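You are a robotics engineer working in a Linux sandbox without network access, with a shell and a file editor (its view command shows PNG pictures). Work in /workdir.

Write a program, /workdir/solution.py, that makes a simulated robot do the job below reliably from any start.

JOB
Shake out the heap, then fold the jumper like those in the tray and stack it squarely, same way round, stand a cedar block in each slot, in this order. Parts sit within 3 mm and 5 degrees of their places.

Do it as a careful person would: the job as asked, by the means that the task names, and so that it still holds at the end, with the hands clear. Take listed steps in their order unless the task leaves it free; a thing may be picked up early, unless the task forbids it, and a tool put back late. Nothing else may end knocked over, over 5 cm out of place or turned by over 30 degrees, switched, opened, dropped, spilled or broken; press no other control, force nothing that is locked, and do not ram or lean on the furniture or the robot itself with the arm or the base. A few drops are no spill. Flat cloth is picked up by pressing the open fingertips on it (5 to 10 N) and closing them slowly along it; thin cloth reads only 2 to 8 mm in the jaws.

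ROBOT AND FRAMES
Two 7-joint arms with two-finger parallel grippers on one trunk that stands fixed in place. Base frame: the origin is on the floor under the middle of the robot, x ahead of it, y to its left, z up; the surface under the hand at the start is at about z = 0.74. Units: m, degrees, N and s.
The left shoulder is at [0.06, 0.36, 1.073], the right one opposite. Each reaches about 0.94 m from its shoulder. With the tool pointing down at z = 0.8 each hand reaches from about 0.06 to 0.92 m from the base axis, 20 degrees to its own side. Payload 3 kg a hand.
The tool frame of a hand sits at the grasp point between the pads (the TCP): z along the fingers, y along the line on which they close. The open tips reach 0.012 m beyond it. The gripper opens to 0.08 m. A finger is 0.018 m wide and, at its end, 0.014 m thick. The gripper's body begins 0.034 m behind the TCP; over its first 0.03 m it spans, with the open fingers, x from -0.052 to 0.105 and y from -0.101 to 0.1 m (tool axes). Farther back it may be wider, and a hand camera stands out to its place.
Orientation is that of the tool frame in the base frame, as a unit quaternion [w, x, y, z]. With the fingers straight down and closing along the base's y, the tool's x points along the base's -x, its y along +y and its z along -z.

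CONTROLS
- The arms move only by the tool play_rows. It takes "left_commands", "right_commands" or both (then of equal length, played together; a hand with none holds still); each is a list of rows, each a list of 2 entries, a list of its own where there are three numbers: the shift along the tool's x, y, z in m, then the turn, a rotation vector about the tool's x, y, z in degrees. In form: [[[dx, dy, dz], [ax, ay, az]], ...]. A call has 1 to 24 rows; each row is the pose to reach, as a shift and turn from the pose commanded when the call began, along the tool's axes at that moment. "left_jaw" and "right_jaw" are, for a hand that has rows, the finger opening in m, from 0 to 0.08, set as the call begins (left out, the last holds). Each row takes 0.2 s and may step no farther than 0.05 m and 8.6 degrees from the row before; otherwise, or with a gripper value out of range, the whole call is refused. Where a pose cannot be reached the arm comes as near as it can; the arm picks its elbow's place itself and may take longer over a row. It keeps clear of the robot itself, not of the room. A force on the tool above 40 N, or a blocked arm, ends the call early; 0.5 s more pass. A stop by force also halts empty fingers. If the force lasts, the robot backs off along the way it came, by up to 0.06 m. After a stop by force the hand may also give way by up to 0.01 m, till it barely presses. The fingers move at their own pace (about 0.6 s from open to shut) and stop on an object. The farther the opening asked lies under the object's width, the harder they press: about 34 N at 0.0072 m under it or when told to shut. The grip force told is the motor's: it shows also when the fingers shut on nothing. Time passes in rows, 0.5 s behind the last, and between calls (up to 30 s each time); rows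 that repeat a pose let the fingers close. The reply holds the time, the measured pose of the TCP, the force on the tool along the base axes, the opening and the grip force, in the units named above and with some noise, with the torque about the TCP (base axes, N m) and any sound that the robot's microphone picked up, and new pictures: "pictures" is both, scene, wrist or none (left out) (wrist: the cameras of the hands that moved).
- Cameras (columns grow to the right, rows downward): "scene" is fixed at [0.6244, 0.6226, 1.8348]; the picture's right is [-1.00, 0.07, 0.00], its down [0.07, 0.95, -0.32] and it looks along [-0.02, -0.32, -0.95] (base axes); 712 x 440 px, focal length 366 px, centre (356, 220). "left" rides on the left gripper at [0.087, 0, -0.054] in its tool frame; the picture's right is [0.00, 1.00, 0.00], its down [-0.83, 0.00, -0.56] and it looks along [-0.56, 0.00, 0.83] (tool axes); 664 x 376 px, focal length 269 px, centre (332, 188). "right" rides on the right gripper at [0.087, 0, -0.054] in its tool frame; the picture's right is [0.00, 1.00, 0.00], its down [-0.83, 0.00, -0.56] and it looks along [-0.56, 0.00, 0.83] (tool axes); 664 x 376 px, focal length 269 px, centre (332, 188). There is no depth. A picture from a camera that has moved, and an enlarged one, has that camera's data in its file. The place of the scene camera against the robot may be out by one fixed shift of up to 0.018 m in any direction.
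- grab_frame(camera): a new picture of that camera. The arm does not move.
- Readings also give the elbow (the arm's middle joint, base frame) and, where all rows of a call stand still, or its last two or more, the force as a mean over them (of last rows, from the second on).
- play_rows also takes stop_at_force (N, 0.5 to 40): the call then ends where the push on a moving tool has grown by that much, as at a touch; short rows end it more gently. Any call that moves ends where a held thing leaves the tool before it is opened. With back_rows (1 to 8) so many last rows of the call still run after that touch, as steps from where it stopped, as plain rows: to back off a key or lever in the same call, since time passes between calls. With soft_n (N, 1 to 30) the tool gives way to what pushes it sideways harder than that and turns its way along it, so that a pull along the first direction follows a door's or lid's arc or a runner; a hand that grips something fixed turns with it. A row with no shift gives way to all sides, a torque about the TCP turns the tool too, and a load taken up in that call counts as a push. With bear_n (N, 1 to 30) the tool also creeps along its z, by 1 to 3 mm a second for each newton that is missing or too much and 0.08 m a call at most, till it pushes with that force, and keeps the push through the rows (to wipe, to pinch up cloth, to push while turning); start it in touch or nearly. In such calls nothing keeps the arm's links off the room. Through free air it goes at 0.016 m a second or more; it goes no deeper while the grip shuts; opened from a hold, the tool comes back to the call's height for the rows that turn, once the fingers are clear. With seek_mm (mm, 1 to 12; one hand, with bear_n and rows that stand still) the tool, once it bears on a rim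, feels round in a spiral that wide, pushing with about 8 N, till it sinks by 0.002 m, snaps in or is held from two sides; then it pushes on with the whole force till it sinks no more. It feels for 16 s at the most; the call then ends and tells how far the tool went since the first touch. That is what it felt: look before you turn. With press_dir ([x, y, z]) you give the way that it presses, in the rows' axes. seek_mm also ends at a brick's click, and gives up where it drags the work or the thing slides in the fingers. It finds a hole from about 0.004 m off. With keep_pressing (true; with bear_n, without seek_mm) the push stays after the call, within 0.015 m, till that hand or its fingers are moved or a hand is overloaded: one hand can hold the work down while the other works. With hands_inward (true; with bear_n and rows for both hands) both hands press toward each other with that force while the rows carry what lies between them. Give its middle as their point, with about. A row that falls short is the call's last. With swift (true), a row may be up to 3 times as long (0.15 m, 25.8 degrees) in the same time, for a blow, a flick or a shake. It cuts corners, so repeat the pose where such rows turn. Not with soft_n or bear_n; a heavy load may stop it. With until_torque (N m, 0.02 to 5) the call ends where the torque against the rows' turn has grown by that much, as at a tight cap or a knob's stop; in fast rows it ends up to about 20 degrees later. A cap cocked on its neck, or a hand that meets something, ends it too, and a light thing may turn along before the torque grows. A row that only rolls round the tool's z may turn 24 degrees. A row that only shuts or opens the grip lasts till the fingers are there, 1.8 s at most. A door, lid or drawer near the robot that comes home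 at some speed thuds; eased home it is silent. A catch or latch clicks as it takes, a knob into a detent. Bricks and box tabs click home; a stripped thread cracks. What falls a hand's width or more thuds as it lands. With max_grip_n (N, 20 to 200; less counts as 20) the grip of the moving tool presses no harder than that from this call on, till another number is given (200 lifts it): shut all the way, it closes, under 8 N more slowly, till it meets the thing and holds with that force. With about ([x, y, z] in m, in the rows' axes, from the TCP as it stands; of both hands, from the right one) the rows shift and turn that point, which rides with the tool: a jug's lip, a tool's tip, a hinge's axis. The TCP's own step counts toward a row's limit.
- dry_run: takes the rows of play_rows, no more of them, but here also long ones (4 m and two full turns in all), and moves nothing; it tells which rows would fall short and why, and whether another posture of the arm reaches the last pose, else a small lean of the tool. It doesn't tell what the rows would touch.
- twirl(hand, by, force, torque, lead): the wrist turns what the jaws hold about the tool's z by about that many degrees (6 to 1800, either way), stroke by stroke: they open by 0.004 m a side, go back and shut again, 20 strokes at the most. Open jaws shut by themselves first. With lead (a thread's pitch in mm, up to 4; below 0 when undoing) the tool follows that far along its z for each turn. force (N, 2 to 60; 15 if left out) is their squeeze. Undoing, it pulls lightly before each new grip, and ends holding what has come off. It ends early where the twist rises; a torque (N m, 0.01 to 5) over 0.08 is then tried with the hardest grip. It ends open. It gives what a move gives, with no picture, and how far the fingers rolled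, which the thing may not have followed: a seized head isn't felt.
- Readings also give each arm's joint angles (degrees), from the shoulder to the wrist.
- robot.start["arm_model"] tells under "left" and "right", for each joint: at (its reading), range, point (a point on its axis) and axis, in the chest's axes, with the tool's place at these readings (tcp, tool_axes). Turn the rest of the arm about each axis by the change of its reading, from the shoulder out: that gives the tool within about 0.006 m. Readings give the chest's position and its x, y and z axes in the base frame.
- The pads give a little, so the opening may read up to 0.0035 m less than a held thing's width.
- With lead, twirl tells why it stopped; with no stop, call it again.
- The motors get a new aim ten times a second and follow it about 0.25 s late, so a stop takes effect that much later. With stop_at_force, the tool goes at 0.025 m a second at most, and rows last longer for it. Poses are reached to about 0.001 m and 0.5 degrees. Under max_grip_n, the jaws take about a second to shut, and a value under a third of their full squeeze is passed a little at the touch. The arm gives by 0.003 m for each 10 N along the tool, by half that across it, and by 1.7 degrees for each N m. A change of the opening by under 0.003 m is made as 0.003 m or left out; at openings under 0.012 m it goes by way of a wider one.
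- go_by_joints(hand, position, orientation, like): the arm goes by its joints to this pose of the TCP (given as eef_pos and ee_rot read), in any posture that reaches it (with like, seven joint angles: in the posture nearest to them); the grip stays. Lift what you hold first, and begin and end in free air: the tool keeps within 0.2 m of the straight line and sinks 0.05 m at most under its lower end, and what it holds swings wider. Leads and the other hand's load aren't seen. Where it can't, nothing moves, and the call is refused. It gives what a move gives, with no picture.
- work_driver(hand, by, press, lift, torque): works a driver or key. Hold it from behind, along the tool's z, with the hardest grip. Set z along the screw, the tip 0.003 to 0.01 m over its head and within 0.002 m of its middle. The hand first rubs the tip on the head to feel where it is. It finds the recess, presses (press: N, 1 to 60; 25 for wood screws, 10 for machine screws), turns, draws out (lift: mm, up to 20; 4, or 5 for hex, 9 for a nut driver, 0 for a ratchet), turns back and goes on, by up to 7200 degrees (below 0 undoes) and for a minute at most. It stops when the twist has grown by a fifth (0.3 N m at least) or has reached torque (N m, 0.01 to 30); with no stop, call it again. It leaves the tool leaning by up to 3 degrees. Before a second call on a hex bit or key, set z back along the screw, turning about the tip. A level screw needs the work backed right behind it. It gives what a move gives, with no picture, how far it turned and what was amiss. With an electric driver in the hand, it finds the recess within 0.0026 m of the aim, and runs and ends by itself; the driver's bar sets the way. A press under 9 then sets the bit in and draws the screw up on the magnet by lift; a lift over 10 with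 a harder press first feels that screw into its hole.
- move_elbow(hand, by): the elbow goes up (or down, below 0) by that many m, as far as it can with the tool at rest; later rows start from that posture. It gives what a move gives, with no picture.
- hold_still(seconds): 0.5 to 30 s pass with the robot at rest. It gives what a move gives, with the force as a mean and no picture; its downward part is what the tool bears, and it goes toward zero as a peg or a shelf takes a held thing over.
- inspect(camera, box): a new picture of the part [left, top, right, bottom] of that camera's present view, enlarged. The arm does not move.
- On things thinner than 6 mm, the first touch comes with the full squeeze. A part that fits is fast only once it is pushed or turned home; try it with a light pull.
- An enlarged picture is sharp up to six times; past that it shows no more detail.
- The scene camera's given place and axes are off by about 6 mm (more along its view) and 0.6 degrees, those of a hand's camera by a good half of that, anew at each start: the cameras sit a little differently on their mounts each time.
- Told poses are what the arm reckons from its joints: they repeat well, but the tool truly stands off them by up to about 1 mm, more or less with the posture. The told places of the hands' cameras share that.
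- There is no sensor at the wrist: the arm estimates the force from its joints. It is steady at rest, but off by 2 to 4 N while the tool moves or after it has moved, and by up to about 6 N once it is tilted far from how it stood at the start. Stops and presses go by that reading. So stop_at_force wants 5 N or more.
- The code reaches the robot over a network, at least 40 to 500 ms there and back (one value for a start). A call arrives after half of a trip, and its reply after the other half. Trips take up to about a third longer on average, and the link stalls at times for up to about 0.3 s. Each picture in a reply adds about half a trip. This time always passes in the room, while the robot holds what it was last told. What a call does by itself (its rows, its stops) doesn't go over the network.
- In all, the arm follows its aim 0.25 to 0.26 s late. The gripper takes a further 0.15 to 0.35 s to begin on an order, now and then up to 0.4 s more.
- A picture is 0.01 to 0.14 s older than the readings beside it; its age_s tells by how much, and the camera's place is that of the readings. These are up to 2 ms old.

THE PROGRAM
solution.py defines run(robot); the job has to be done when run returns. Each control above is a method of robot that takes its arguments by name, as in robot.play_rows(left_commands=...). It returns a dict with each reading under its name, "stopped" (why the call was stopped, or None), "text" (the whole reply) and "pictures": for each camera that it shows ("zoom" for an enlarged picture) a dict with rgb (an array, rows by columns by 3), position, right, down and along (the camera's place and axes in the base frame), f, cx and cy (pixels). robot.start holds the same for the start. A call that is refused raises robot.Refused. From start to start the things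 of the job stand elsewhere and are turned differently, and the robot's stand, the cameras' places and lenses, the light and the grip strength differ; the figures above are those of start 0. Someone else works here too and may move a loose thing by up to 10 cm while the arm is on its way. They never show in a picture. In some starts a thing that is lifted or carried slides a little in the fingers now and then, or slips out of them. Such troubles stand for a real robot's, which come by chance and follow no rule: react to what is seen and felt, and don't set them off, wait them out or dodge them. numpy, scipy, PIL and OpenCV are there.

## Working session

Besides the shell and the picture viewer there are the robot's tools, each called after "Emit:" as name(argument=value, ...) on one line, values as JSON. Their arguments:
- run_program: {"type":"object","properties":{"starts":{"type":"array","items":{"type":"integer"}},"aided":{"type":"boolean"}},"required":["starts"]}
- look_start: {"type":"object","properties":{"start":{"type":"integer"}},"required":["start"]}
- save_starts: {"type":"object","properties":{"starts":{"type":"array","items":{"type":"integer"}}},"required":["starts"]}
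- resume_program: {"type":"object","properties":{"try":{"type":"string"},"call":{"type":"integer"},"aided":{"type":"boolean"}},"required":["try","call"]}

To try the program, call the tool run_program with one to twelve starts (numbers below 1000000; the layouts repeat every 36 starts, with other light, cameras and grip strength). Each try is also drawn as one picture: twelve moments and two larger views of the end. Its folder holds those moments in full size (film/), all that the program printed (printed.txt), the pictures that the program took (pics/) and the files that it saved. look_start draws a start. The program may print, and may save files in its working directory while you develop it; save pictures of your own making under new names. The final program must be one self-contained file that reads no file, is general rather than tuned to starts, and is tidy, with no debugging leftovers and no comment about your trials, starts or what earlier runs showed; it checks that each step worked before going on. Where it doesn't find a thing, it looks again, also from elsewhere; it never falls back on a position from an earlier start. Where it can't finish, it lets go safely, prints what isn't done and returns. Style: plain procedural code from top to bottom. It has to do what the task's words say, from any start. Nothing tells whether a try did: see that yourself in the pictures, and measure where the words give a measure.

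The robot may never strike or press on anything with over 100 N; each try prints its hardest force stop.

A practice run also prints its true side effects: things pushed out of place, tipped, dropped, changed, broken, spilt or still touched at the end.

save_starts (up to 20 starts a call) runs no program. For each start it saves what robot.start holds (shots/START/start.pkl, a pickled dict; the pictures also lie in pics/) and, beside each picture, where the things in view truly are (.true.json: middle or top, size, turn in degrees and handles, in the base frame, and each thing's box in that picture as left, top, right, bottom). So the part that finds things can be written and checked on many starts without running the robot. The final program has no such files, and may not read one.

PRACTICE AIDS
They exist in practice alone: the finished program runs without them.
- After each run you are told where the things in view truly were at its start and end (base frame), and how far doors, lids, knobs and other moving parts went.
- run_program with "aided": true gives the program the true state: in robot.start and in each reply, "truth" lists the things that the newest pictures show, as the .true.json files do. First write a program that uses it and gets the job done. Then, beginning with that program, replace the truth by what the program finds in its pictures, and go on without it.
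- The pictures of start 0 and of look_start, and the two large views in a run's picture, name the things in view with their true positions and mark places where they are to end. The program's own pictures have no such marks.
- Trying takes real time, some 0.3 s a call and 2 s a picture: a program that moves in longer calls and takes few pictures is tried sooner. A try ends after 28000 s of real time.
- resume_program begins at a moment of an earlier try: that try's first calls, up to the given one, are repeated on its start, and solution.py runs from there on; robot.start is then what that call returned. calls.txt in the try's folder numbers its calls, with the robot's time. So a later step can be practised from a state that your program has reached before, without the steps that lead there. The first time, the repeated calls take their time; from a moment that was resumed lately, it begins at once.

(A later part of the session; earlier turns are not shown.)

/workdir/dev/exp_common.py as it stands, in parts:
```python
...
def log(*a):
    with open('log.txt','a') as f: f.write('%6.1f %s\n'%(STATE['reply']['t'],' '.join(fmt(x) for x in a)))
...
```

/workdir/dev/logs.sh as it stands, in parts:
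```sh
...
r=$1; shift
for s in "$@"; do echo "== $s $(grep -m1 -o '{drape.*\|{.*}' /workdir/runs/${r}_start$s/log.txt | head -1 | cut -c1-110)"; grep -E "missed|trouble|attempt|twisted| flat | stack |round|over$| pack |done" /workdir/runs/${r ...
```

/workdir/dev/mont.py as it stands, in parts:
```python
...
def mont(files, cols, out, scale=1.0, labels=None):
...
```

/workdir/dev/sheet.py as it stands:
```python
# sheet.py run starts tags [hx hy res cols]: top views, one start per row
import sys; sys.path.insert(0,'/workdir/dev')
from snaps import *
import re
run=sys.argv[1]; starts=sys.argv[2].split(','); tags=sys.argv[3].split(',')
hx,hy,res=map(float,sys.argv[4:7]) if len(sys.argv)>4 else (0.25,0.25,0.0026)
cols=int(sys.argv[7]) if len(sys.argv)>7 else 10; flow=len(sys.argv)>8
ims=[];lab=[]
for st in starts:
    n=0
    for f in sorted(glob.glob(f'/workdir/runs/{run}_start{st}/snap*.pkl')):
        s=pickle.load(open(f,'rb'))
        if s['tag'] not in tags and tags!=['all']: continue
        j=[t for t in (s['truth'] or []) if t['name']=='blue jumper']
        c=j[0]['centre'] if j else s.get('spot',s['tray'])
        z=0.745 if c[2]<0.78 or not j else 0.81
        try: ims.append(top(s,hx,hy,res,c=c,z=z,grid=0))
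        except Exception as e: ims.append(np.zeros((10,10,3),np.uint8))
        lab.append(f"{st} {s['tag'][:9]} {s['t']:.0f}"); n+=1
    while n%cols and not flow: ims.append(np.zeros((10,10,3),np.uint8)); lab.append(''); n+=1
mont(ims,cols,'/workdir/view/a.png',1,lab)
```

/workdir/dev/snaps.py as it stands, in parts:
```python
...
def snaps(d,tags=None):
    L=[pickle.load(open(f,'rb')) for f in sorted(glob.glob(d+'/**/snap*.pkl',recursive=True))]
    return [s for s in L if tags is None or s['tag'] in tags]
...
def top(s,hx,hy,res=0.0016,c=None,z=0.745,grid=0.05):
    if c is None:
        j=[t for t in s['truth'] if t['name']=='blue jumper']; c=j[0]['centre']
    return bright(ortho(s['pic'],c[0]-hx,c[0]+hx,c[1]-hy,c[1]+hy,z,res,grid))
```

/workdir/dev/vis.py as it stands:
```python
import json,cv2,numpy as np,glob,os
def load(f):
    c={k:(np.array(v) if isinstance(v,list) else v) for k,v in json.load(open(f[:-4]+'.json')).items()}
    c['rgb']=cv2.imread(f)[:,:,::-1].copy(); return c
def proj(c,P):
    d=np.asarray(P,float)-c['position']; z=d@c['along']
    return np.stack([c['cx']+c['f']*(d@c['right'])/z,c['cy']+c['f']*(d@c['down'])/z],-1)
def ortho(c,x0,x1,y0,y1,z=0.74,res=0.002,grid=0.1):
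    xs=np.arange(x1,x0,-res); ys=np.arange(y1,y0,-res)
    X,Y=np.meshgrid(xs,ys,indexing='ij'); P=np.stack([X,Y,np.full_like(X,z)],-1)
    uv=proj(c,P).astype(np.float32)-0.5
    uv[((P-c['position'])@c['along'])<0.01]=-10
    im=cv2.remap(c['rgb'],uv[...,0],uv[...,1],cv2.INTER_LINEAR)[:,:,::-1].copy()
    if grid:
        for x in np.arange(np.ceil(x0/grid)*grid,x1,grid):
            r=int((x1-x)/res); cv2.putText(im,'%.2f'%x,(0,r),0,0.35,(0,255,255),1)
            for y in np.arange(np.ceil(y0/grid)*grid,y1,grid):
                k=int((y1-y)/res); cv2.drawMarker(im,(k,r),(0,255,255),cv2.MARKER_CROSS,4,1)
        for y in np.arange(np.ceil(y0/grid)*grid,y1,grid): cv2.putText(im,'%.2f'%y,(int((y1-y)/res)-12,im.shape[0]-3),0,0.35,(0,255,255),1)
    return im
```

View /workdir/view/a.png

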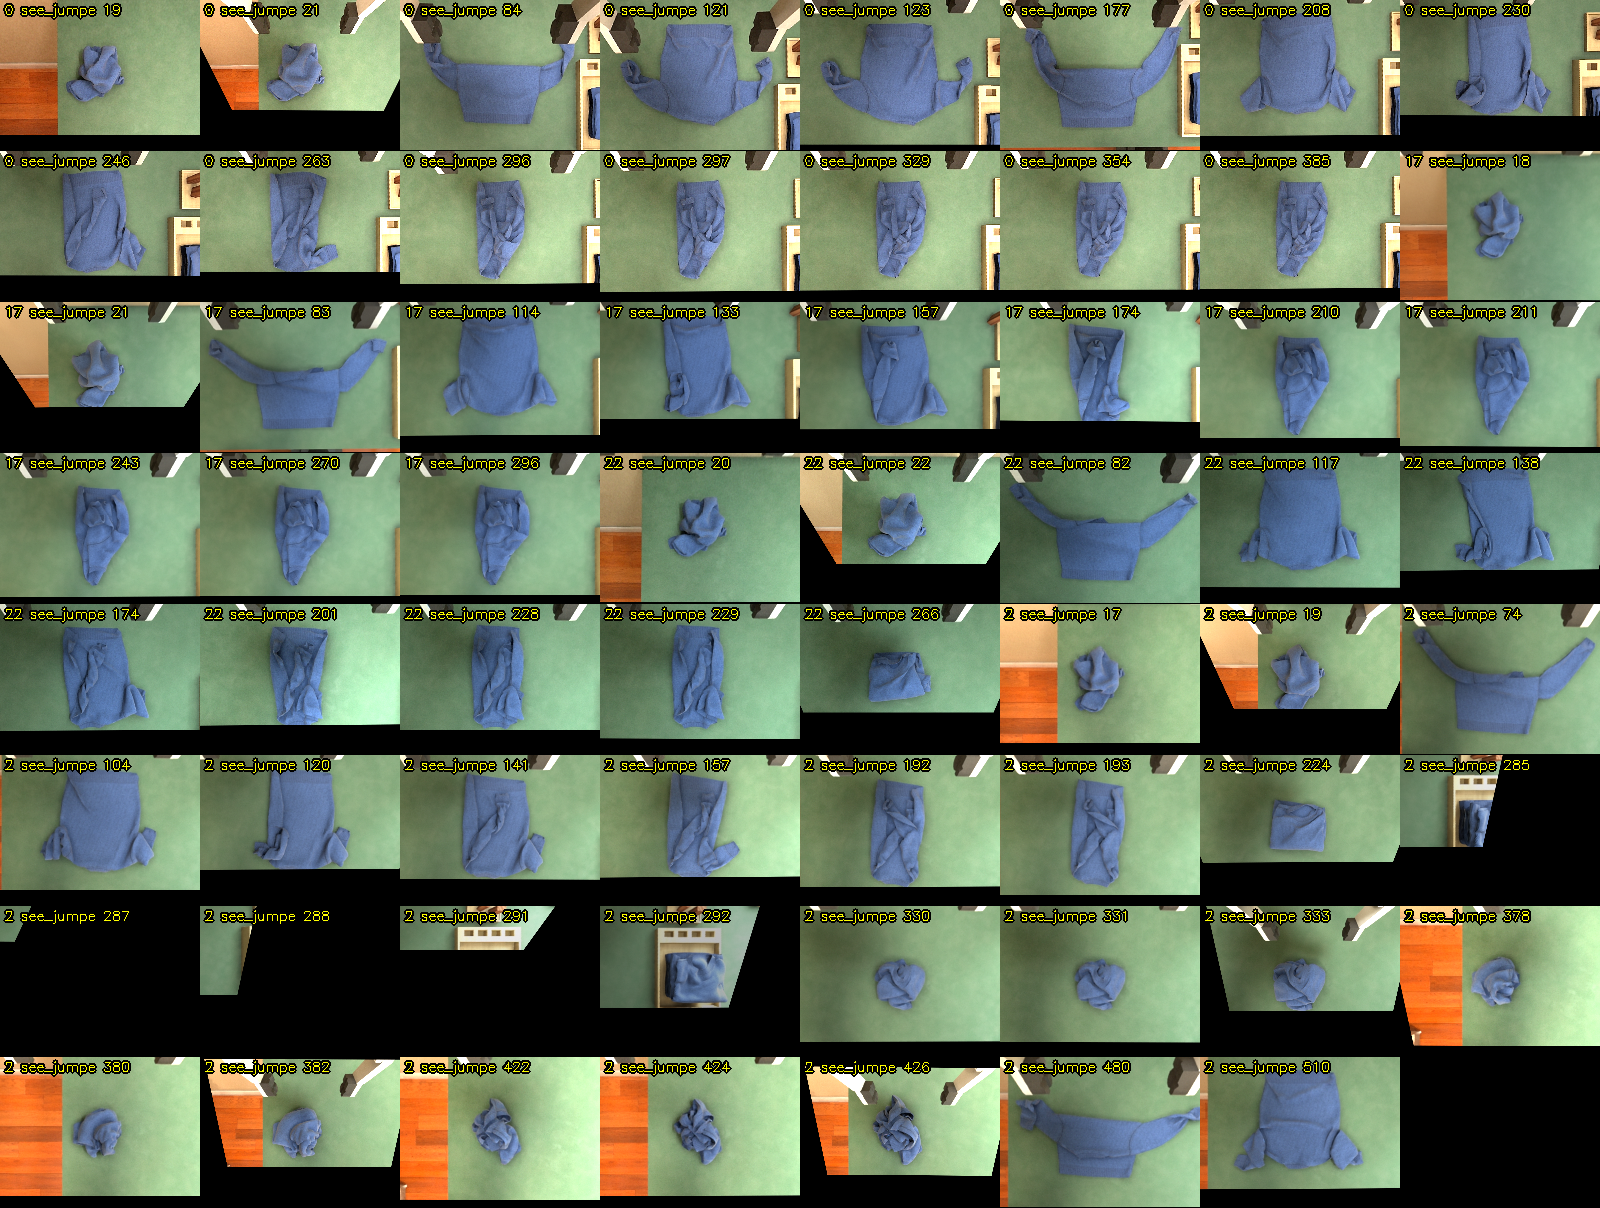

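```bash
cd /workdir && cat tmp/t13.py tmp/t15.py tmp/t19.py dev/pick.py dev/snaps.py; grep -n "" runs/015_start0/trace.txt | awk '$2>90 && $2<110 || $3>90 && $3<110' | cut -c1-420 | head -20; head -12 runs/015_start21/log.txt | cut -c1-400
```

```text
import sys; sys.path.insert(0,'/workdir/dev')
from pick import *
run=sys.argv[1]; cols=int(sys.argv[3]); ims=[];lab=[]; first=len(sys.argv)>4
for st in sys.argv[2].split(','):
    L=snaps(f'/workdir/runs/{run}_start{st}')
    k=([i for i,s in enumerate(L) if s['tag']=='shake_out']+[len(L)])[0]
    S=[s for s in L[:k] if s['tag'] in('see_jumper','drape')]
    if first: i=[s['tag'] for s in S].index('drape'); S=S[i:i+2]
    else: S=S[2:]
    for s in S:
        c=np.array(J(s)['centre'])
        if s['tag']=='drape': c=c-[0,0.1,0]
        ims.append(top(s,0.26,0.36,0.0024,c=c,z=0.745,grid=0)); lab.append(f"{st} {s['tag'][:5]} {s['t']:.0f}")
mont(ims,cols,'/workdir/view/a.png',1,lab)
import sys; sys.path.insert(0,'/workdir/dev')
from pick import *
import re
ims=[];lab=[]
for run,sts in [a.split(':') for a in sys.argv[2:]]:
  for st in sts.split(','):
    d=f'/workdir/runs/{run}_start{st}'; L=snaps(d); log=open(d+'/log.txt').read().split('\n')
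    for k,l in enumerate(log):
        if ' hem [' in l:
            t=float(l.split()[0]); i=int(np.argmin([abs(s['t']-t) for s in L])); s=L[i]
            c=np.array(eval(re.search(r'hem (\[.*?\])',l).group(1)))
            c=np.array([c[0]+0.16,c[1],0.75])
            ims.append(top(s,0.22,0.36,0.0022,c=c,z=0.745,grid=0)); lab.append(f"{run} {st} {s['t']:.0f} {log[k+1][7:22]}")
mont(ims,int(sys.argv[1]),'/workdir/view/a.png',1,lab)
import sys; sys.path.insert(0,'/workdir/dev')
from pick import *
ims=[];lab=[]
for run,sts in [a.split(':') for a in sys.argv[2:]]:
  for st in sts.split(','):
    L=[s for s in snaps(f'/workdir/runs/{run}_start{st}') if s['tag']=='drape']; s=L[0]
    im=s['pic']['rgb'][:300,:480]; ims.append(bright(np.ascontiguousarray(im)) if 0 else np.ascontiguousarray(im)); lab.append(f"{run} {st} yaw {s['poses']['left'][3]:.0f}")
mont(ims,int(sys.argv[1]),'/workdir/view/a.png',1,lab)
# pick.py run "start@time,..." hx hy res cols : top views of the snaps nearest to those times
import sys; sys.path.insert(0,'/workdir/dev')
from snaps import *
def get(run,st,t):
    L=snaps(f'/workdir/runs/{run}_start{st}'); return min(L,key=lambda s:abs(s['t']-t))
def J(s): return ([t for t in s['truth'] if t['name']=='blue jumper']+[None])[0]
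if __name__=='__main__':
    run=sys.argv[1]; hx,hy,res=map(float,sys.argv[3:6]); ims=[];lab=[]
    for it in sys.argv[2].split(','):
        st,t=it.split('@'); s=get(run,st,float(t)); c=J(s)['centre']
        ims.append(top(s,hx,hy,res,c=c,z=0.745 if c[2]<0.78 else 0.81,grid=0)); lab.append(it)
    mont(ims,int(sys.argv[6]),'/workdir/view/a.png',1,lab)
import sys,pickle,glob,os; sys.path.insert(0,'/workdir/dev')
from vis import *; from mont import mont
def snaps(d,tags=None):
    L=[pickle.load(open(f,'rb')) for f in sorted(glob.glob(d+'/**/snap*.pkl',recursive=True))]
    return [s for s in L if tags is None or s['tag'] in tags]
def bright(im,t=110):
    m=im[...,0].astype(int)-im[...,1]>8
    v=np.percentile(im[...,0][m],70) if m.sum()>200 else 150
    return np.clip(im*(t*1.5/v),0,255).astype(np.uint8)
def top(s,hx,hy,res=0.0016,c=None,z=0.745,grid=0.05):
    if c is None:
        j=[t for t in s['truth'] if t['name']=='blue jumper']; c=j[0]['centre']
    return bright(ortho(s['pic'],c[0]-hx,c[0]+hx,c[1]-hy,c[1]+hy,z,res,grid))
32: 32   91.4 move<pinch<open_by_hem n4 {'left_jaw': 0.045, 'right_jaw': 0.045} | l [0.382, 0.457, 0.76, -92, 0, 0] F[-2.9, 0.7, 2.8] w0.0449 q[-17, 17, 1, 164, 1, -1, -110] | r [0.375, 0.257, 0.76, 88, 0, 0] F[0.5, 0.4, -0.4] w0.0449 q[61, 50, 3, 90, -3, 40, -24]  
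33: 33   92.8 pinch<open_by_hem<insist n4 {'bear_n': 7} | l [0.381, 0.457, 0.757, -92, 0, 0] F[-3.0, 1.2, 2.8] w0.0449 q[-17, 18, 1, 164, 1, -1, -110] | r [0.375, 0.258, 0.755, 88, 0, 0] F[-0.4, -0.1, 6.7] w0.0449 q[61, 51, 2, 90, -3, 39, -24]  
34: 34   94.2 pinch<open_by_hem<insist n4 {'bear_n': 7} | l [0.381, 0.458, 0.755, -92, 0, 0] F[-2.8, 1.4, 4.7] w0.0449 q[-17, 18, 1, 164, 1, -2, -110] | r [0.375, 0.258, 0.755, 88, 0, 0] F[-0.6, -0.7, 7.2] w0.0449 q[61, 51, 2, 90, -3, 39, -24]  
35: 35   96.4 set_jaws<pinch<open_by_hem n3 {'bear_n': 7, 'left_jaw': 0.0, 'right_jaw': 0.0} | l [0.382, 0.457, 0.754, -92, 0, 0] F[-3.2, 0.9, 6.6] w0.0025 q[-17, 18, 0, 164, 1, -2, -110] | r [0.375, 0.258, 0.755, 88, 0, 0] F[1.4, -0.2, 7.3] w0.0036 q[61, 51, 2, 89, -3, 39, -24]  
36: 36  100.5 move<lay_over<open_by_hem n18 {} | l [0.772, 0.443, 0.791, -92, 0, 0] F[-2.0, -0.4, 0.0] w0.0025 q[-7, 51, 1, 84, -1, 45, -99] | r [0.75, 0.242, 0.845, 88, 40, 33] F[-0.9, 0.0, -0.6] w0.0036 q[40, 87, 2, 30, -7, 11, -42]  SHORT ['right hand out of reach, approached as far as the arm can: row 16 (row 16: the arm is stretched; short by 0.021 m and 1.0 degrees)']
37: 37  102.1 move<lay_over<open_by_hem n3 {} | l [0.78, 0.443, 0.779, -92, 0, 0] F[-1.6, 0.9, 0.4] w0.0025 q[-7, 54, 0, 80, -1, 46, -98] | r [0.751, 0.241, 0.844, 88, 40, 33] F[-1.1, 0.5, -0.3] w0.0036 q[40, 88, 2, 29, -7, 12, -42]  SHORT ['right hand out of reach, approached as far as the arm can: row 1 (row 1: the arm is stretched; short by 0.023 m and 1.0 degrees)']
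38: 38  103.1 move<lay_over<open_by_hem n3 {} | l [0.784, 0.443, 0.773, -92, 0, 0] F[-1.4, -0.5, 1.3] w0.0025 q[-7, 55, 1, 78, -1, 46, -98] | r [0.751, 0.24, 0.843, 88, 40, 33] F[-1.6, 1.1, -1.5] w0.0036 q[40, 87, 2, 30, -7, 11, -42]  SHORT ['right hand out of reach, approached as far as the arm can: row 1 (row 1: the arm is stretched; short by 0.022 m and 1.0 degrees)']
39: 39  104.0 move<lay_over<open_by_hem n3 {} | l [0.786, 0.444, 0.768, -92, 0, 0] F[-1.7, -0.7, 1.7] w0.0025 q[-7, 56, 1, 78, -1, 46, -98] | r [0.751, 0.24, 0.842, 88, 40, 33] F[-1.4, 1.0, -0.4] w0.0036 q[40, 88, 2, 28, -7, 12, -42]  SHORT ['right hand out of reach, approached as far as the arm can: row 1 (row 1: the arm is stretched; short by 0.022 m and 1.0 degrees)']
40: 40  105.2 set_jaws<let_go<lay_over n1 {'left_jaw': 0.04, 'right_jaw': 0.04} | l [0.785, 0.443, 0.769, -92, 0, 0] F[-0.8, 0.8, 1.3] w0.0405 q[-7, 56, 1, 78, -1, 46, -98] | r [0.752, 0.239, 0.843, 88, 40, 33] F[-1.7, -0.1, 0.7] w0.0405 q[40, 87, 2, 30, -7, 11, -42]  
41: 41  106.4 move<let_go<lay_over n3 {} | l [0.785, 0.443, 0.818, -92, 0, 0] F[-2.6, 2.1, 0.9] w0.0405 q[-7, 50, 1, 80, -1, 49, -98] | r [0.752, 0.24, 0.892, 88, 42, 35] F[-2.0, 0.3, -0.3] w0.0405 q[41, 75, -1, 47, -2, 3, -44]  
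42: 42  107.6 set_jaws<let_go<attempt n1 {'left_jaw': 0.05} | l [0.786, 0.443, 0.819, -92, 0, 0] F[-2.6, 2.2, 1.3] w0.0504 q[-7, 50, 1, 80, -1, 49, -98]  
43: 43  109.0 move<let_go<attempt n3 {} | l [0.786, 0.443, 0.87, -92, 0, 0] F[-1.6, 1.6, 0.5] w0.0504 q[-7, 45, 1, 81, -1, 54, -98]  
44: 44  109.8 move<travel<park n1 {} | l [0.786, 0.443, 0.909, -92, 0, 0] F[-0.4, 0.6, 1.3] w0.0504 q[-8, 42, 1, 80, -1, 57, -98]  
91: 91  224.9 set_jaws<let_go<lay_over n1 {'left_jaw': 0.025} | l [0.494, 0.387, 0.763, 1, 0, 0] F[-1.9, 3.0, 1.3] w0.0252 q[8, 23, -8, 147, 19, 11, -17]  
92: 92  226.3 move<let_go<lay_over n3 {} | l [0.493, 0.388, 0.813, 1, 0, 0] F[-1.9, -0.2, -0.2] w0.0254 q[13, 14, -14, 149, 13, 18, -12]  
93: 93  229.5 move<look<see_jumper n9 {'pictures': 'wrist', 'left_jaw': 0.08} | l [0.643, 0.443, 1.074, 0, -24, 0] F[-2.8, 1.0, 1.2] w0.0800 q[9, 25, -20, 83, 4, 97, -12]  
94: 94  232.2 attempt<travel<come_over n0 {'goal': [0.511, 0.482, 0.912, -25.88, 0.0, 0.0]} | l [0.511, 0.483, 0.912, -26, 0, 0] F[-1.1, -0.6, 0.7] w0.0800 q[-11, 2, -5, 143, 0, 35, -42]  
95: 95  233.6 move<pinch<carry n4 {'left_jaw': 0.03} | l [0.511, 0.482, 0.76, -26, 0, 0] F[-1.9, 0.3, 0.5] w0.0302 q[-15, 26, 0, 141, 0, 13, -41]  
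96: 96  235.0 pinch<carry<attempt n4 {'bear_n': 7} | l [0.512, 0.483, 0.755, -26, 0, 0] F[-4.8, 0.8, 9.2] w0.0302 q[-15, 27, 0, 141, 1, 12, -42]  
97: 97  236.6 set_jaws<pinch<carry n3 {'bear_n': 7, 'left_jaw': 0.0} | l [0.511, 0.482, 0.755, -26, 0, 0] F[-2.6, -1.3, 7.7] w0.0029 q[-15, 27, 0, 141, 0, 12, -41]  
  15.7 tray [0.3812, -0.7121, 0.1506] 209 [0.3828, -0.709, 0.4145] [0.0033, 0.0028, -0.0058, 0.0046, -0.0009, -0.0089] 543
  15.7 bench [0.52, -0.11] {drape: -40, cuff: [0.3050, -0.0050], pinch: [0.0120, 0.0450], sweep: 0.1800, rounds: 1, time: 360, redo: 0, tries: 3}
  34.9 pinch {left: [-0.0005, -0.0005, 0.0009]} [0.0026]
  34.9 end [0.7083, -0.0217] -81.3937 [0.7083, -0.0217, 0.752, -81.3937, 0.0, 0.0]
  50.5 far end [-0.01, -0.0637] -98.2931 [{name: blue jumper, centre: [0.5320, 0.0770, 0.8130], corners: [[0.5080, 0.2810, 1.0540], [0.4910, -0.1870, 0.7540], [0.5370, -0.1780, 0.7520], [0.5210, 0.2780, 1.0280]], top_z: 1.0920, own_corners: [[0.4920, 0.2450, 1.0690], [0.4890, -0.1680, 0.7430], [0.5440, -0.0610, 0.7580], [0.5170, 0.2250, 0.8230]], lies_open: 0.2900, neck: [0.5150, 0.0830, 0.7420]}]
  50.5 trouble the left hand holds no cuff
  85.5 pinch {left: [0.0004, -0.0006, 0.0007]} [0.0041]
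  85.5 end [0.5087, -0.1775] -98.4124 [0.5087, -0.1775, 0.752, -98.4124, 0.0, 0.0]
 101.0 far end [-0.0614, -0.054] -120.5816 [{name: blue jumper, centre: [0.5130, 0.0870, 0.8130], corners: [[0.4370, -0.1690, 0.7450], [0.4720, -0.1840, 0.7470], [0.5630, 0.2530, 0.9260], [0.5030, 0.2670, 1.0680]], top_z: 1.0920, own_corners: [[0.4370, -0.1690, 0.7450], [0.5090, 0.2550, 1.0670], [0.5530, 0.2340, 0.8370], [0.5120, -0.0320, 0.7440]], lies_open: 0.3000, neck: [0.5530, 0.1120, 0.7420]
 101.0 trouble the left hand holds no cuff
 129.9 pinch {left: [0.0014, -0.0003, 0.0029]} [0.0029]
 129.9 end [0.4585, -0.1681] -116.1999 [0.4585, -0.1681, 0.752, -26.1999, 0.0, 0.0]
```

```bash
cd /workdir && python3 dev/sheet.py 015 21,30,28,34 see_jumper,drape 0.27 0.4 0.004 8 flow
```

```text
(no output)
```

View /workdir/view/a.png

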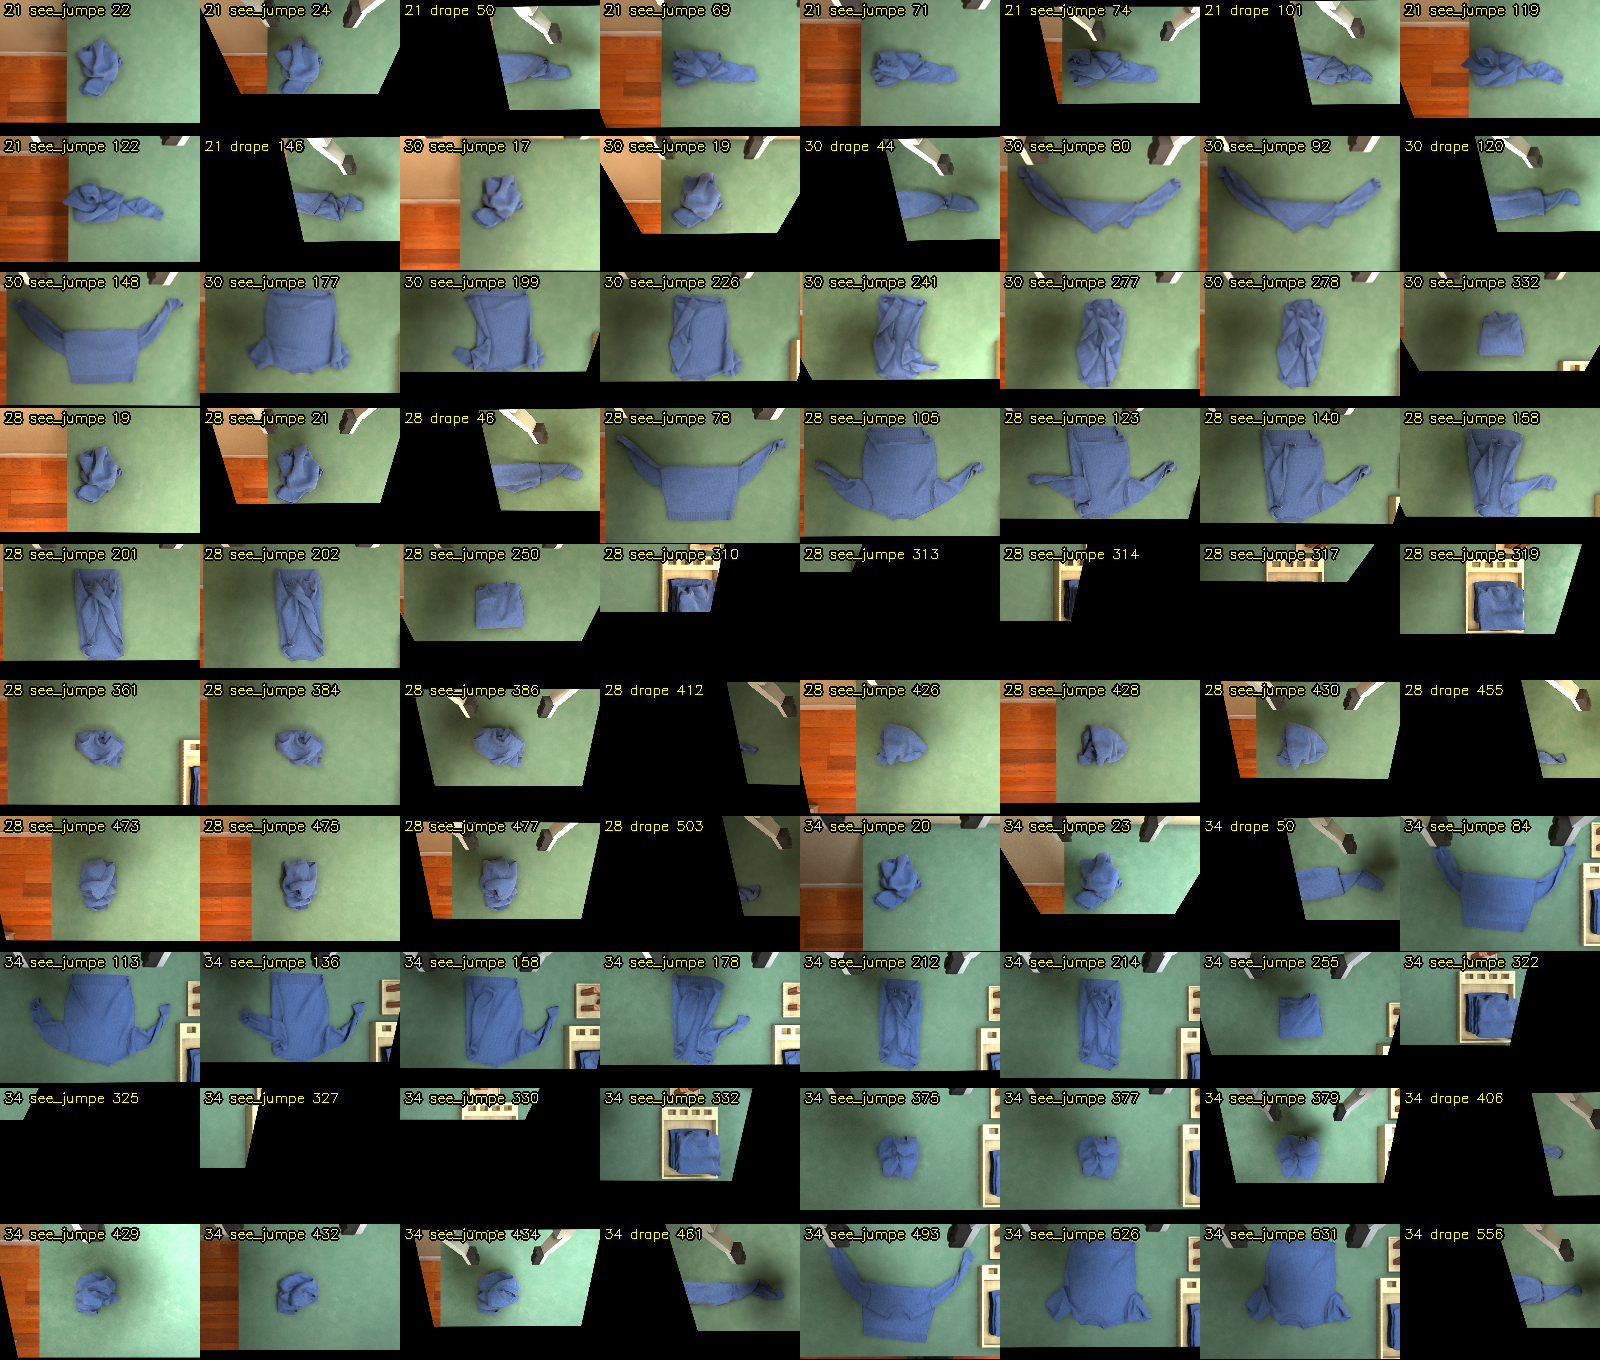

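```bash
cd /workdir && python3 tmp/t17.py 015; cat tmp/t17.py; grep -h " stack " runs/015_start9/log.txt | cut -c1-1500; echo; for r in 013 014 015; do for d in runs/${r}_start*; do b=$(grep -m1 bench $d/log.txt | grep -o '\[[^]]*\]' | head -1); t=$(grep -m1 " tray " $d/log.txt | grep -o '\[[^]]*\]' | head -1);  grep -E "far end| hem " $d/log.txt | sed 's/\[{name.*//' | while read l; do echo "$(basename $d) $t $b $l"; done; done; done | cut -c1-190 | grep " hem "
```

```text
/015_start1 264 c [-16, 5, 14] top 45 corn [[-94, -87, 15], [50, -108, 13], [74, 77, 10], [-89, 91, 17]] neck [[77, 19, 16]] cuffs [[69, 6, 6], [61, 52, 10]] sh [[46, -85, 12], [-4, 53, 20]]
015_start13 293 c [-22, 3, 15] top 43 corn [[-93, -76, 27], [60, -96, 6], [93, 85, 10], [-75, 98, 20]] neck [[84, -5, 3]] cuffs [[58, 27, 5], [7, 12, 17]] sh [[18, -75, 9], [21, 55, 18]]
015_start15 290 c [-14, -5, 15] top 44 corn [[-73, 96, 7], [-81, -91, 12], [86, -94, 10], [84, 81, 5]] neck [[78, -12, 7]] cuffs [[70, 4, 6], [69, -61, 12]] sh [[2, -70, 20], [22, 64, 20]]
/015_start2 267 c [-21, -8, 15] top 47 corn [[-80, 96, 19], [-86, -89, 17], [80, -92, 2], [84, 89, 3]] neck [[79, -10, 5]] cuffs [[42, -17, 9], [51, 8, 5]] sh [[-3, -57, 11], [16, 36, 5]]
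015_start22 313 c [-5, 2, 15] top 48 corn [[-88, 100, 22], [-66, -84, 8], [99, -66, 2], [86, 99, 4]] neck [[71, 33, 20]] cuffs [[97, 33, 10], [-22, -49, 22]] sh [[38, -9, 9], [-9, 83, 11]]
015_start28 292 c [-33, -1, 15] top 42 corn [[-105, 85, 28], [-101, -90, 21], [50, -94, 10], [62, 87, 10]] neck [[65, 7, 11]] cuffs [[32, -17, 9], [20, 27, 12]] sh [[14, -71, 18], [-1, 56, 5]]
015_start30 370 c [-32, 1, 16] top 44 corn [[-96, 81, 20], [-92, -92, 13], [72, -68, 6], [57, 85, 12]] neck [[66, -20, 7]] cuffs [[39, 14, 5], [27, 12, 16]] sh [[-31, -11, 9], [34, 49, 16]]
015_start34 302 c [-22, -3, 15] top 41 corn [[-98, -89, 11], [61, -87, 7], [73, 75, 9], [-84, 86, 12]] neck [[80, -7, 4]] cuffs [[55, -7, 19], [43, 15, 8]] sh [[40, -23, 10], [20, 33, 17]]
/015_start9 288 c [-18, -4, 14] top 37 corn [[-91, -85, 21], [76, -94, 12], [90, 85, 6], [-86, 86, 18]] neck [[67, -4, 17]] cuffs [[40, -41, 8], [72, -4, 9]] sh [[27, -54, 10], [19, 43, 5]]
import sys; sys.path.insert(0,'/workdir/dev')
from pick import *
for d in sorted(glob.glob(f'/workdir/runs/{sys.argv[1]}_start*')):
    L=[s for s in snaps(d) if s['tag'] in ('end','stack_faults')]
    for s in L:
        j=J(s); P=[t for t in s['truth'] if t['name']=='folded jumper']
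        if not j or not P: continue
        p=max(P,key=lambda t:t['centre'][2]); c=np.array(p['centre'][:2]); a=np.radians((p['yaw']+45)%90-45); R=np.array([[np.cos(a),-np.sin(a)],[np.sin(a),np.cos(a)]])
        f=lambda q:np.rint(1000*np.c_[(np.atleast_2d(q)[:,:2]-c)@R,np.atleast_2d(q)[:,2]-0.799]).astype(int).tolist()
        print(d[-11:],int(s['t']),'c',f(j['centre'])[0],'top',round(1000*(j['top_z']-0.799)),'corn',f(j['corners']),'neck',f(j['neck']) if 'neck' in j else None,'cuffs',f(j['own_corners'])[:2],'sh',f(j['own_corners'])[2:])
 295.7 stack 0.0226 0.0150 0.0050 0.0125 [-0.0040, -0.0040, -0.0000, 0.0040] [{name: blue jumper, centre: [0.3880, -0.3620, 0.8130], corners: [[0.3170, -0.4450, 0.8200], [0.4840, -0.4510, 0.8110], [0.4940, -0.2710, 0.8050], [0.3190, -0.2740, 0.8170]], top_z: 0.8360, own_corners: [[0.4470, -0.3980, 0.8070], [0.4780, -0.3610, 0.8080], [0.4340, -0.4120, 0.8090], [0.4240, -0.3150, 0.8040]], lies_open: 0.2400, neck: [0.4730, -0.3610, 0.8160]}] [{name: folded jumper, centre: [0.4060, -0.3580, 0.7860], size: [0.1840, 0.1830, 0.0260], yaw: -89.0000, tilt: 0, foot_top_z: [0.7740, 0.7990]}, {name: folded jumper, centre: [0.4030, -0.3590, 0.7610], size: [0.1840, 0.1830, 0.0260], yaw: -91.0000, tilt: 0, foot_top_z: [0.7470, 0.7750]}]

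013_start0 [0.4289, -0.0607, 0.165] [0.4623, 0.3397] 80.1 hem [0.2993, 0.4007, -9.8458] 0.2456 [0.4901, 0.3676, -7.8855] 0.1936
013_start1 [0.4816, -0.4083, 0.2529] [0.52, 0.1303] 73.2 hem [0.36, 0.1243, -0.9392] 0.2440 [0.5694, 0.1209, 0.1453] 0.2095
013_start13 [0.5367, -0.3569, -0.028] [0.5619, 0.16] 85.0 hem [0.3929, 0.157, 1.3972] 0.2461 [0.5942, 0.1619, 1.0418] 0.2013
013_start15 [0.4299, -0.2616, -0.1201] [0.52, 0.179] 73.0 hem [0.361, 0.166, 0.4584] 0.2500 [0.57, 0.1677, 2.4083] 0.2090
013_start17 [0.4811, -0.3151, -0.0089] [0.52, 0.16] 79.4 hem [0.354, 0.189, -3.7213] 0.2465 [0.5558, 0.1759, -2.3291] 0.2022
013_start2 [0.4343, -0.4585, -0.1528] [0.52, 0.0794] 73.9 hem [0.344, 0.1134, -4.6859] 0.2448 [0.5508, 0.0964, -5.4747] 0.2075
013_start21 [0.3814, -0.7122, 0.0872] [0.52, -0.11] 98.6 hem [0.35, -0.089, -3.846] 0.2385 [0.551, -0.1025, -4.1745] 0.2015
013_start22 [0.4807, -0.3606, 0.4854] [0.52, 0.16] 89.2 hem [0.43, 0.098, -17.9279] 0.1429 [0.5519, 0.0586, 12.413] 0.1281
013_start22 [0.4807, -0.3606, 0.4854] [0.52, 0.16] 89.2 trouble the hem does not lie straight
013_start22 [0.4807, -0.3606, 0.4854] [0.52, 0.16] 167.3 hem [0.449, 0.16, -5.3558] 0.3214 [0.5192, 0.1534, 1.4517] 0.0705
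013_start22 [0.4807, -0.3606, 0.4854] [0.52, 0.16] 167.3 trouble the hem does not lie straight
013_start22 [0.4807, -0.3606, 0.4854] [0.52, 0.16] 250.4 hem [0.354, 0.106, 8.2594] 0.2506 [0.5507, 0.1346, 5.7917] 0.1987
013_start28 [0.3801, -0.5094, -0.0983] [0.52, 0.0295] 81.3 hem [0.338, 0.0385, 0.0] 0.2500 [0.5405, 0.0385, 0.4775] 0.2025
013_start28 [0.3801, -0.5094, -0.0983] [0.52, 0.0295] 163.7 hem [0.343, 0.0225, 0.4441] 0.2580 [0.4997, 0.0237, 0.9514] 0.1567
013_start28 [0.3801, -0.5094, -0.0983] [0.52, 0.0295] 163.7 trouble the hem does not lie straight
013_start28 [0.3801, -0.5094, -0.0983] [0.52, 0.0295] 228.0 hem [0.349, 0.0205, 1.273] 0.2701 [0.5052, 0.024, 2.7403] 0.1562
013_start28 [0.3801, -0.5094, -0.0983] [0.52, 0.0295] 228.0 trouble the hem does not lie straight
013_start30 [0.4295, -0.5621, -0.2782] [0.52, -0.0229] 74.3 hem [0.379, -0.0239, -1.4203] 0.2421 [0.5868, -0.029, -1.0671] 0.2078
013_start34 [0.4317, -0.159, -0.2049] [0.4801, 0.2797] 84.8 hem [0.3241, 0.3267, -8.6014] 0.2407 [0.5221, 0.2967, -7.9905] 0.2002
013_start9 [0.4287, -0.3553, -0.4745] [0.52, 0.16] 76.6 hem [0.355, 0.167, -1.3972] 0.2461 [0.5592, 0.162, -0.3947] 0.2043
014_start0 [0.429, -0.0605, 0.2966] [0.4623, 0.3396] 85.2 hem [0.3773, 0.3606, -3.3665] 0.2384 [0.5477, 0.3506, -1.8445] 0.1707
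014_start1 [0.4815, -0.4086, 0.2312] [0.52, 0.1301] 76.6 hem [0.363, 0.1211, -1.4203] 0.2421 [0.5759, 0.1158, -0.086] 0.2130
014_start13 [0.5367, -0.3569, -0.0166] [0.5619, 0.16] 86.8 hem [0.3999, 0.153, 0.0] 0.2460 [0.6139, 0.153, -0.8425] 0.2140
014_start15 [0.43, -0.2615, -0.136] [0.52, 0.179] 81.0 hem [0.353, 0.17, -0.4735] 0.2420 [0.5694, 0.1682, 1.5195] 0.2164
014_start17 [0.4807, -0.3151, -0.0489] [0.52, 0.16] 79.5 hem [0.37, 0.153, 1.8934] 0.2421 [0.5708, 0.1596, 0.8987] 0.2009
014_start2 [0.4341, -0.4583, -0.1621] [0.52, 0.0796] 75.1 hem [0.345, 0.1166, -2.3278] 0.2462 [0.548, 0.1084, -4.3708] 0.2031
014_start21 [0.3812, -0.7123, 0.1028] [0.52, -0.11] 89.5 hem [0.35, -0.084, -2.8156] 0.2443 [0.5548, -0.0941, -6.0987] 0.2050
014_start22 [0.4808, -0.3607, 0.4852] [0.52, 0.16] 83.9 hem [0.482, 0.177, -14.3593] 0.2581 [0.5665, 0.1554, -2.2806] 0.0873
014_start22 [0.4808, -0.3607, 0.4852] [0.52, 0.16] 83.9 trouble the hem does not lie straight
014_start22 [0.4808, -0.3607, 0.4852] [0.52, 0.16] 156.2 hem [0.462, 0.136, -0.6987] 0.3280 [0.5663, 0.1347, 4.2564] 0.1043
014_start22 [0.4808, -0.3607, 0.4852] [0.52, 0.16] 156.2 trouble the hem does not lie straight
014_start22 [0.4808, -0.3607, 0.4852] [0.52, 0.16] 231.8 hem [0.284, 0.165, 0.0] 0.2500 [0.4982, 0.165, -0.4213] 0.2142
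014_start28 [0.3801, -0.5094, -0.0983] [0.52, 0.0293] 79.3 hem [0.361, 0.0613, -1.4086] 0.2441 [0.5649, 0.0563, -3.6452] 0.2039
014_start30 [0.4295, -0.5622, -0.2856] [0.52, -0.0231] 80.7 hem [0.381, -0.0181, -0.4735] 0.2420 [0.5834, -0.0197, -3.1677] 0.2024
014_start34 [0.4319, -0.1607, 0.2917] [0.4801, 0.2797] 85.7 hem [0.3391, 0.3177, -4.2892] 0.2407 [0.5388, 0.3027, -3.8992] 0.2002
014_start9 [0.429, -0.3569, -0.37] [0.52, 0.16] 82.4 hem [0.382, 0.147, 0.0] 0.2380 [0.5976, 0.147, 0.7864] 0.2156
015_start0 [0.429, -0.0608, 0.2988] [0.4624, 0.3395] 83.7 hem [0.3724, 0.3575, -2.0096] 0.2281 [0.5782, 0.3503, -1.9091] 0.2060
015_start0 [0.429, -0.0608, 0.2988] [0.4624, 0.3395] 177.2 hem [0.3054, 0.3635, 0.4696] 0.2440 [0.5112, 0.3652, 0.1966] 0.2058
015_start1 [0.4824, -0.4084, 0.2383] [0.52, 0.1303] 77.9 hem [0.364, 0.1203, 0.0] 0.2440 [0.5765, 0.1203, 0.2247] 0.2125
015_start13 [0.5362, -0.3569, -0.0105] [0.5619, 0.16] 82.4 hem [0.3839, 0.163, 0.0] 0.2500 [0.5996, 0.163, 0.4213] 0.2156
015_start15 [0.4299, -0.2616, -0.3885] [0.52, 0.1792] 81.8 hem [0.332, 0.1972, -2.8156] 0.2443 [0.5509, 0.1864, -4.636] 0.2191
015_start15 [0.4299, -0.2616, -0.3885] [0.52, 0.1792] 465.7 hem [0.371, 0.1562, 1.3972] 0.2461 [0.5793, 0.1612, 2.3832] 0.2084
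015_start17 [0.4811, -0.3151, -0.0089] [0.52, 0.16] 82.6 hem [0.358, 0.163, 0.9316] 0.2460 [0.562, 0.1663, 5.661] 0.2040
015_start2 [0.4341, -0.4583, -0.1621] [0.52, 0.0796] 73.8 hem [0.34, 0.1236, -4.6106] 0.2488 [0.5467, 0.1069, 2.5129] 0.2074
015_start2 [0.4341, -0.4583, -0.1621] [0.52, 0.0796] 480.5 hem [0.426, 0.1386, -2.7927] 0.2463 [0.6297, 0.1287, -5.5705] 0.2040
015_start22 [0.4807, -0.3605, 0.4694] [0.52, 0.16] 81.8 hem [0.367, 0.181, -1.3972] 0.2461 [0.5766, 0.1759, -3.8241] 0.2097
015_start28 [0.3808, -0.5093, -0.0583] [0.52, 0.0296] 77.5 hem [0.349, 0.0226, 0.4584] 0.2500 [0.5619, 0.0243, -0.5897] 0.2129
015_start30 [0.4293, -0.5619, -0.3223] [0.52, -0.0224] 80.0 hem [0.497, -0.0204, -10.6764] 0.2483 [0.5758, -0.0352, -1.8645] 0.0801
015_start30 [0.4293, -0.5619, -0.3223] [0.52, -0.0224] 80.0 trouble the hem does not lie straight
015_start30 [0.4293, -0.5619, -0.3223] [0.52, -0.0224] 148.2 hem [0.334, -0.0434, 0.9316] 0.2460 [0.5418, -0.04, 2.3247] 0.2078
015_start34 [0.4318, -0.1588, -0.2234] [0.4805, 0.2787] 83.9 hem [0.3355, 0.3187, -6.1829] 0.2414 [0.5469, 0.2958, -5.8337] 0.2126
015_start34 [0.4318, -0.1588, -0.2234] [0.4805, 0.2787] 493.0 hem [0.3005, 0.3087, -6.5463] 0.2456 [0.5124, 0.2844, -5.5853] 0.2133
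015_start9 [0.4282, -0.3558, -0.3719] [0.52, 0.16] 83.6 hem [0.342, 0.199, -5.6637] 0.2432 [0.5483, 0.1785, -4.8334] 0.2073
```

```bash
cd /workdir && cat > tmp/t20.py <<'E'
import re,glob,sys,numpy as np
for d in sorted(glob.glob('runs/01[345]_start*')):
    L=open(d+'/log.txt').read().split('\n')
    tray=eval(re.search(r'tray (\[.*?\])',L[0]).group(1)); b=eval(re.search(r'bench (\[.*?\])',[l for l in L if ' bench ' in l][0]).group(1))
    n=0
    for l in L:
        if 'far end' in l:
            e=np.array(eval(re.search(r'far end (\[.*?\])',l).group(1)))+b
            oc=re.search(r'own_corners: (\[\[.*?\]\])',l); oc=np.array(eval(oc.group(1))) if oc else None
            y=max(b[1],tray[1]+0.44+0.06*(n>0)); s=max(y-0.22,-0.22); n+=1
            print(d[5:],n,'y %.2f start %.2f end-start %.3f x %.3f'%(y,s,e[1]-s,e[0]),'cuff z',oc[:2,2] if oc is not None else None)
E
python3 tmp/t20.py
```

```text
013_start0 1 y 0.38 start 0.16 end-start 0.039 x 0.488 cuff z [1.058 0.745]
013_start0 2 y 0.44 start 0.22 end-start -0.124 x 0.496 cuff z [1.055 0.748]
013_start0 3 y 0.44 start 0.22 end-start 0.094 x 0.525 cuff z [0.743 0.749]
013_start1 1 y 0.13 start -0.09 end-start 0.064 x 0.512 cuff z [1.071 0.743]
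013_start13 1 y 0.16 start -0.06 end-start 0.041 x 0.519 cuff z [1.071 0.743]
013_start15 1 y 0.18 start -0.04 end-start 0.049 x 0.537 cuff z [1.071 0.744]
013_start17 1 y 0.16 start -0.06 end-start 0.040 x 0.548 cuff z [1.052 0.748]
013_start2 1 y 0.08 start -0.14 end-start 0.057 x 0.497 cuff z [1.071 0.742]
013_start21 1 y -0.11 start -0.22 end-start -0.013 x 0.482 cuff z [1.067 0.744]
013_start22 1 y 0.16 start -0.06 end-start 0.071 x 0.505 cuff z [1.073 0.742]
013_start22 2 y 0.16 start -0.06 end-start 0.024 x 0.472 cuff z [1.062 0.743]
013_start22 3 y 0.16 start -0.06 end-start 0.007 x 0.539 cuff z [1.075 0.746]
013_start28 1 y 0.03 start -0.19 end-start 0.072 x 0.499 cuff z [1.071 0.742]
013_start28 2 y 0.03 start -0.19 end-start -0.040 x 0.506 cuff z [1.07  0.752]
013_start28 3 y 0.03 start -0.19 end-start -0.048 x 0.519 cuff z [1.07  0.746]
013_start30 1 y -0.02 start -0.22 end-start 0.075 x 0.541 cuff z [1.071 0.743]
013_start34 1 y 0.28 start 0.06 end-start 0.038 x 0.520 cuff z [1.07  0.742]
013_start9 1 y 0.16 start -0.06 end-start 0.077 x 0.529 cuff z [1.069 0.744]
014_start0 1 y 0.38 start 0.16 end-start 0.086 x 0.541 cuff z [1.071 0.744]
014_start1 1 y 0.13 start -0.09 end-start 0.070 x 0.536 cuff z [1.072 0.744]
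014_start13 1 y 0.16 start -0.06 end-start 0.060 x 0.532 cuff z [1.071 0.742]
014_start15 1 y 0.18 start -0.04 end-start 0.053 x 0.535 cuff z [1.073 0.745]
014_start17 1 y 0.16 start -0.06 end-start 0.044 x 0.491 cuff z [1.056 0.742]
014_start2 1 y 0.08 start -0.14 end-start 0.063 x 0.482 cuff z [1.072 0.746]
014_start21 1 y -0.11 start -0.22 end-start 0.014 x 0.470 cuff z [1.072 0.747]
014_start22 1 y 0.16 start -0.06 end-start 0.084 x 0.526 cuff z [1.072 0.743]
014_start22 2 y 0.16 start -0.06 end-start 0.050 x 0.523 cuff z [1.068 0.745]
014_start22 3 y 0.16 start -0.06 end-start -0.035 x 0.508 cuff z [1.064 0.75 ]
014_start28 1 y 0.03 start -0.19 end-start 0.064 x 0.478 cuff z [1.071 0.745]
014_start30 1 y -0.02 start -0.22 end-start 0.066 x 0.496 cuff z [1.073 0.743]
014_start34 1 y 0.28 start 0.06 end-start 0.078 x 0.500 cuff z [1.071 0.746]
014_start9 1 y 0.16 start -0.06 end-start 0.070 x 0.535 cuff z [1.069 0.744]
015_start0 1 y 0.38 start 0.16 end-start 0.072 x 0.535 cuff z [1.059 0.741]
015_start0 2 y 0.44 start 0.22 end-start 0.024 x 0.471 cuff z [1.029 0.757]
015_start1 1 y 0.13 start -0.09 end-start 0.064 x 0.534 cuff z [1.072 0.744]
015_start13 1 y 0.16 start -0.06 end-start 0.055 x 0.522 cuff z [1.069 0.744]
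015_start15 1 y 0.18 start -0.04 end-start 0.047 x 0.539 cuff z [1.073 0.747]
015_start15 2 y 0.24 start 0.02 end-start 0.176 x 0.470 cuff z [0.746 0.926]
015_start15 3 y 0.24 start 0.02 end-start 0.027 x 0.561 cuff z [1.07  0.743]
015_start17 1 y 0.16 start -0.06 end-start 0.041 x 0.487 cuff z [1.06  0.744]
015_start2 1 y 0.08 start -0.14 end-start 0.057 x 0.481 cuff z [1.071 0.744]
015_start2 2 y 0.08 start -0.14 end-start 0.119 x 0.453 cuff z [0.977 0.747]
015_start21 1 y -0.11 start -0.22 end-start 0.046 x 0.510 cuff z [1.069 0.743]
015_start21 2 y -0.11 start -0.22 end-start 0.056 x 0.459 cuff z [0.745 1.067]
015_start21 3 y -0.11 start -0.22 end-start 0.053 x 0.504 cuff z [1.071 0.746]
015_start22 1 y 0.16 start -0.06 end-start 0.075 x 0.486 cuff z [1.072 0.742]
015_start28 1 y 0.03 start -0.19 end-start 0.040 x 0.518 cuff z [1.068 0.743]
015_start30 1 y -0.02 start -0.22 end-start 0.070 x 0.503 cuff z [1.072 0.743]
015_start30 2 y -0.02 start -0.22 end-start 0.004 x 0.495 cuff z [1.059 0.744]
015_start34 1 y 0.28 start 0.06 end-start 0.062 x 0.502 cuff z [1.067 0.746]
015_start34 2 y 0.34 start 0.12 end-start 0.011 x 0.523 cuff z [0.745 1.075]
015_start34 3 y 0.34 start 0.12 end-start 0.158 x 0.521 cuff z [0.924 0.744]
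015_start9 1 y 0.16 start -0.06 end-start 0.041 x 0.519 cuff z [1.07  0.742]
```

```bash
cd /workdir && cat tmp/t16.py dev/cv.py; cat > tmp/t21.py <<'E'
import sys; sys.path.insert(0,'/workdir/dev')
from pick import *
ims=[];lab=[]
for a in sys.argv[2:]:
  run=a.split(':')[0]
  ds=sorted(glob.glob(f'/workdir/runs/{run}_start*')) if ':' not in a else [f'/workdir/runs/{run}_start{s}' for s in a.split(':')[1].split(',')]
  for d in ds:
    for s in snaps(d,['stack_faults']):
        c=np.array(s['tray']); c=c[:2]+[-0.027,0]
        ims.append(top(s,0.125,0.125,0.00065,c=c,z=0.82,grid=0)); lab.append(d[14:]+' %d'%s['t'])
mont(ims,int(sys.argv[1]),'/workdir/view/a.png',1,lab)
E
python3 tmp/t21.py 4 015
```

```text
import sys; sys.path.insert(0,'/workdir/dev')
from pick import *
import re
exec(''.join(open('/workdir/src/'+f).read()+'\n' for f in ('core.py','tray.py','survey.py','clothvision.py')))
ims=[];lab=[]
for d in sorted(glob.glob('/workdir/runs/01[3-9]_start*')):
    L=[s for s in snaps(d) if s['tag'] in sys.argv[1].split(',')]
    if not L: continue
    m=re.findall(r' pile (\[.*?\])',open(d+'/log.txt').read())
    if not m: continue
    pile=np.array(eval(m[-1]))
    for s in L[-1:]:
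        pic=s['pic']; z=PILE_TOP+0.028
        collar=np.r_[placed(pile,(0.085,0)),pile[2]+180]
        seam=front_seam(pic,collar,z,0.03)
        grey=np.log(pic['rgb'].astype(np.float32).sum(-1)+10)
        g=ndimage.gaussian_filter(sample(pic,grey,placed(pile,grid((-0.02,0),(0.055,0.07),z,0.001))),2.0)
        gr=np.hypot(*np.gradient(g))
        print(d[-11:],'h %.2f'%(pic['position'][2]-0.74),'seam %.4f'%seam[0],np.round(seam[1],3),'grad %.4f %.4f std %.3f'%(gr.mean(),np.percentile(gr,90),g.std()))
        ims.append(top(s,0.14,0.14,0.0009,c=pile,z=z,grid=0)); lab.append(d[-11:]+' %.3f %.4f'%(seam[0],gr.mean()))
mont(ims,6,'/workdir/view/a.png',1,lab)
# offline access to the vision code
import sys; sys.path.insert(0,'/workdir/dev')
from pick import *
G={'log':lambda *a:None,'snap':lambda *a,**k:None}
for f in ('core','tray','survey','clothvision'): exec(open(f'/workdir/src/{f}.py').read(),G)
def cmap(s,c=None):
    G['STATE']['tray']=s['tray']; G['STATE']['home']=s['tray']
    return G['cloth_map'](s['pic'],np.array(J(s)['centre'][:2]) if c is None else c)
```

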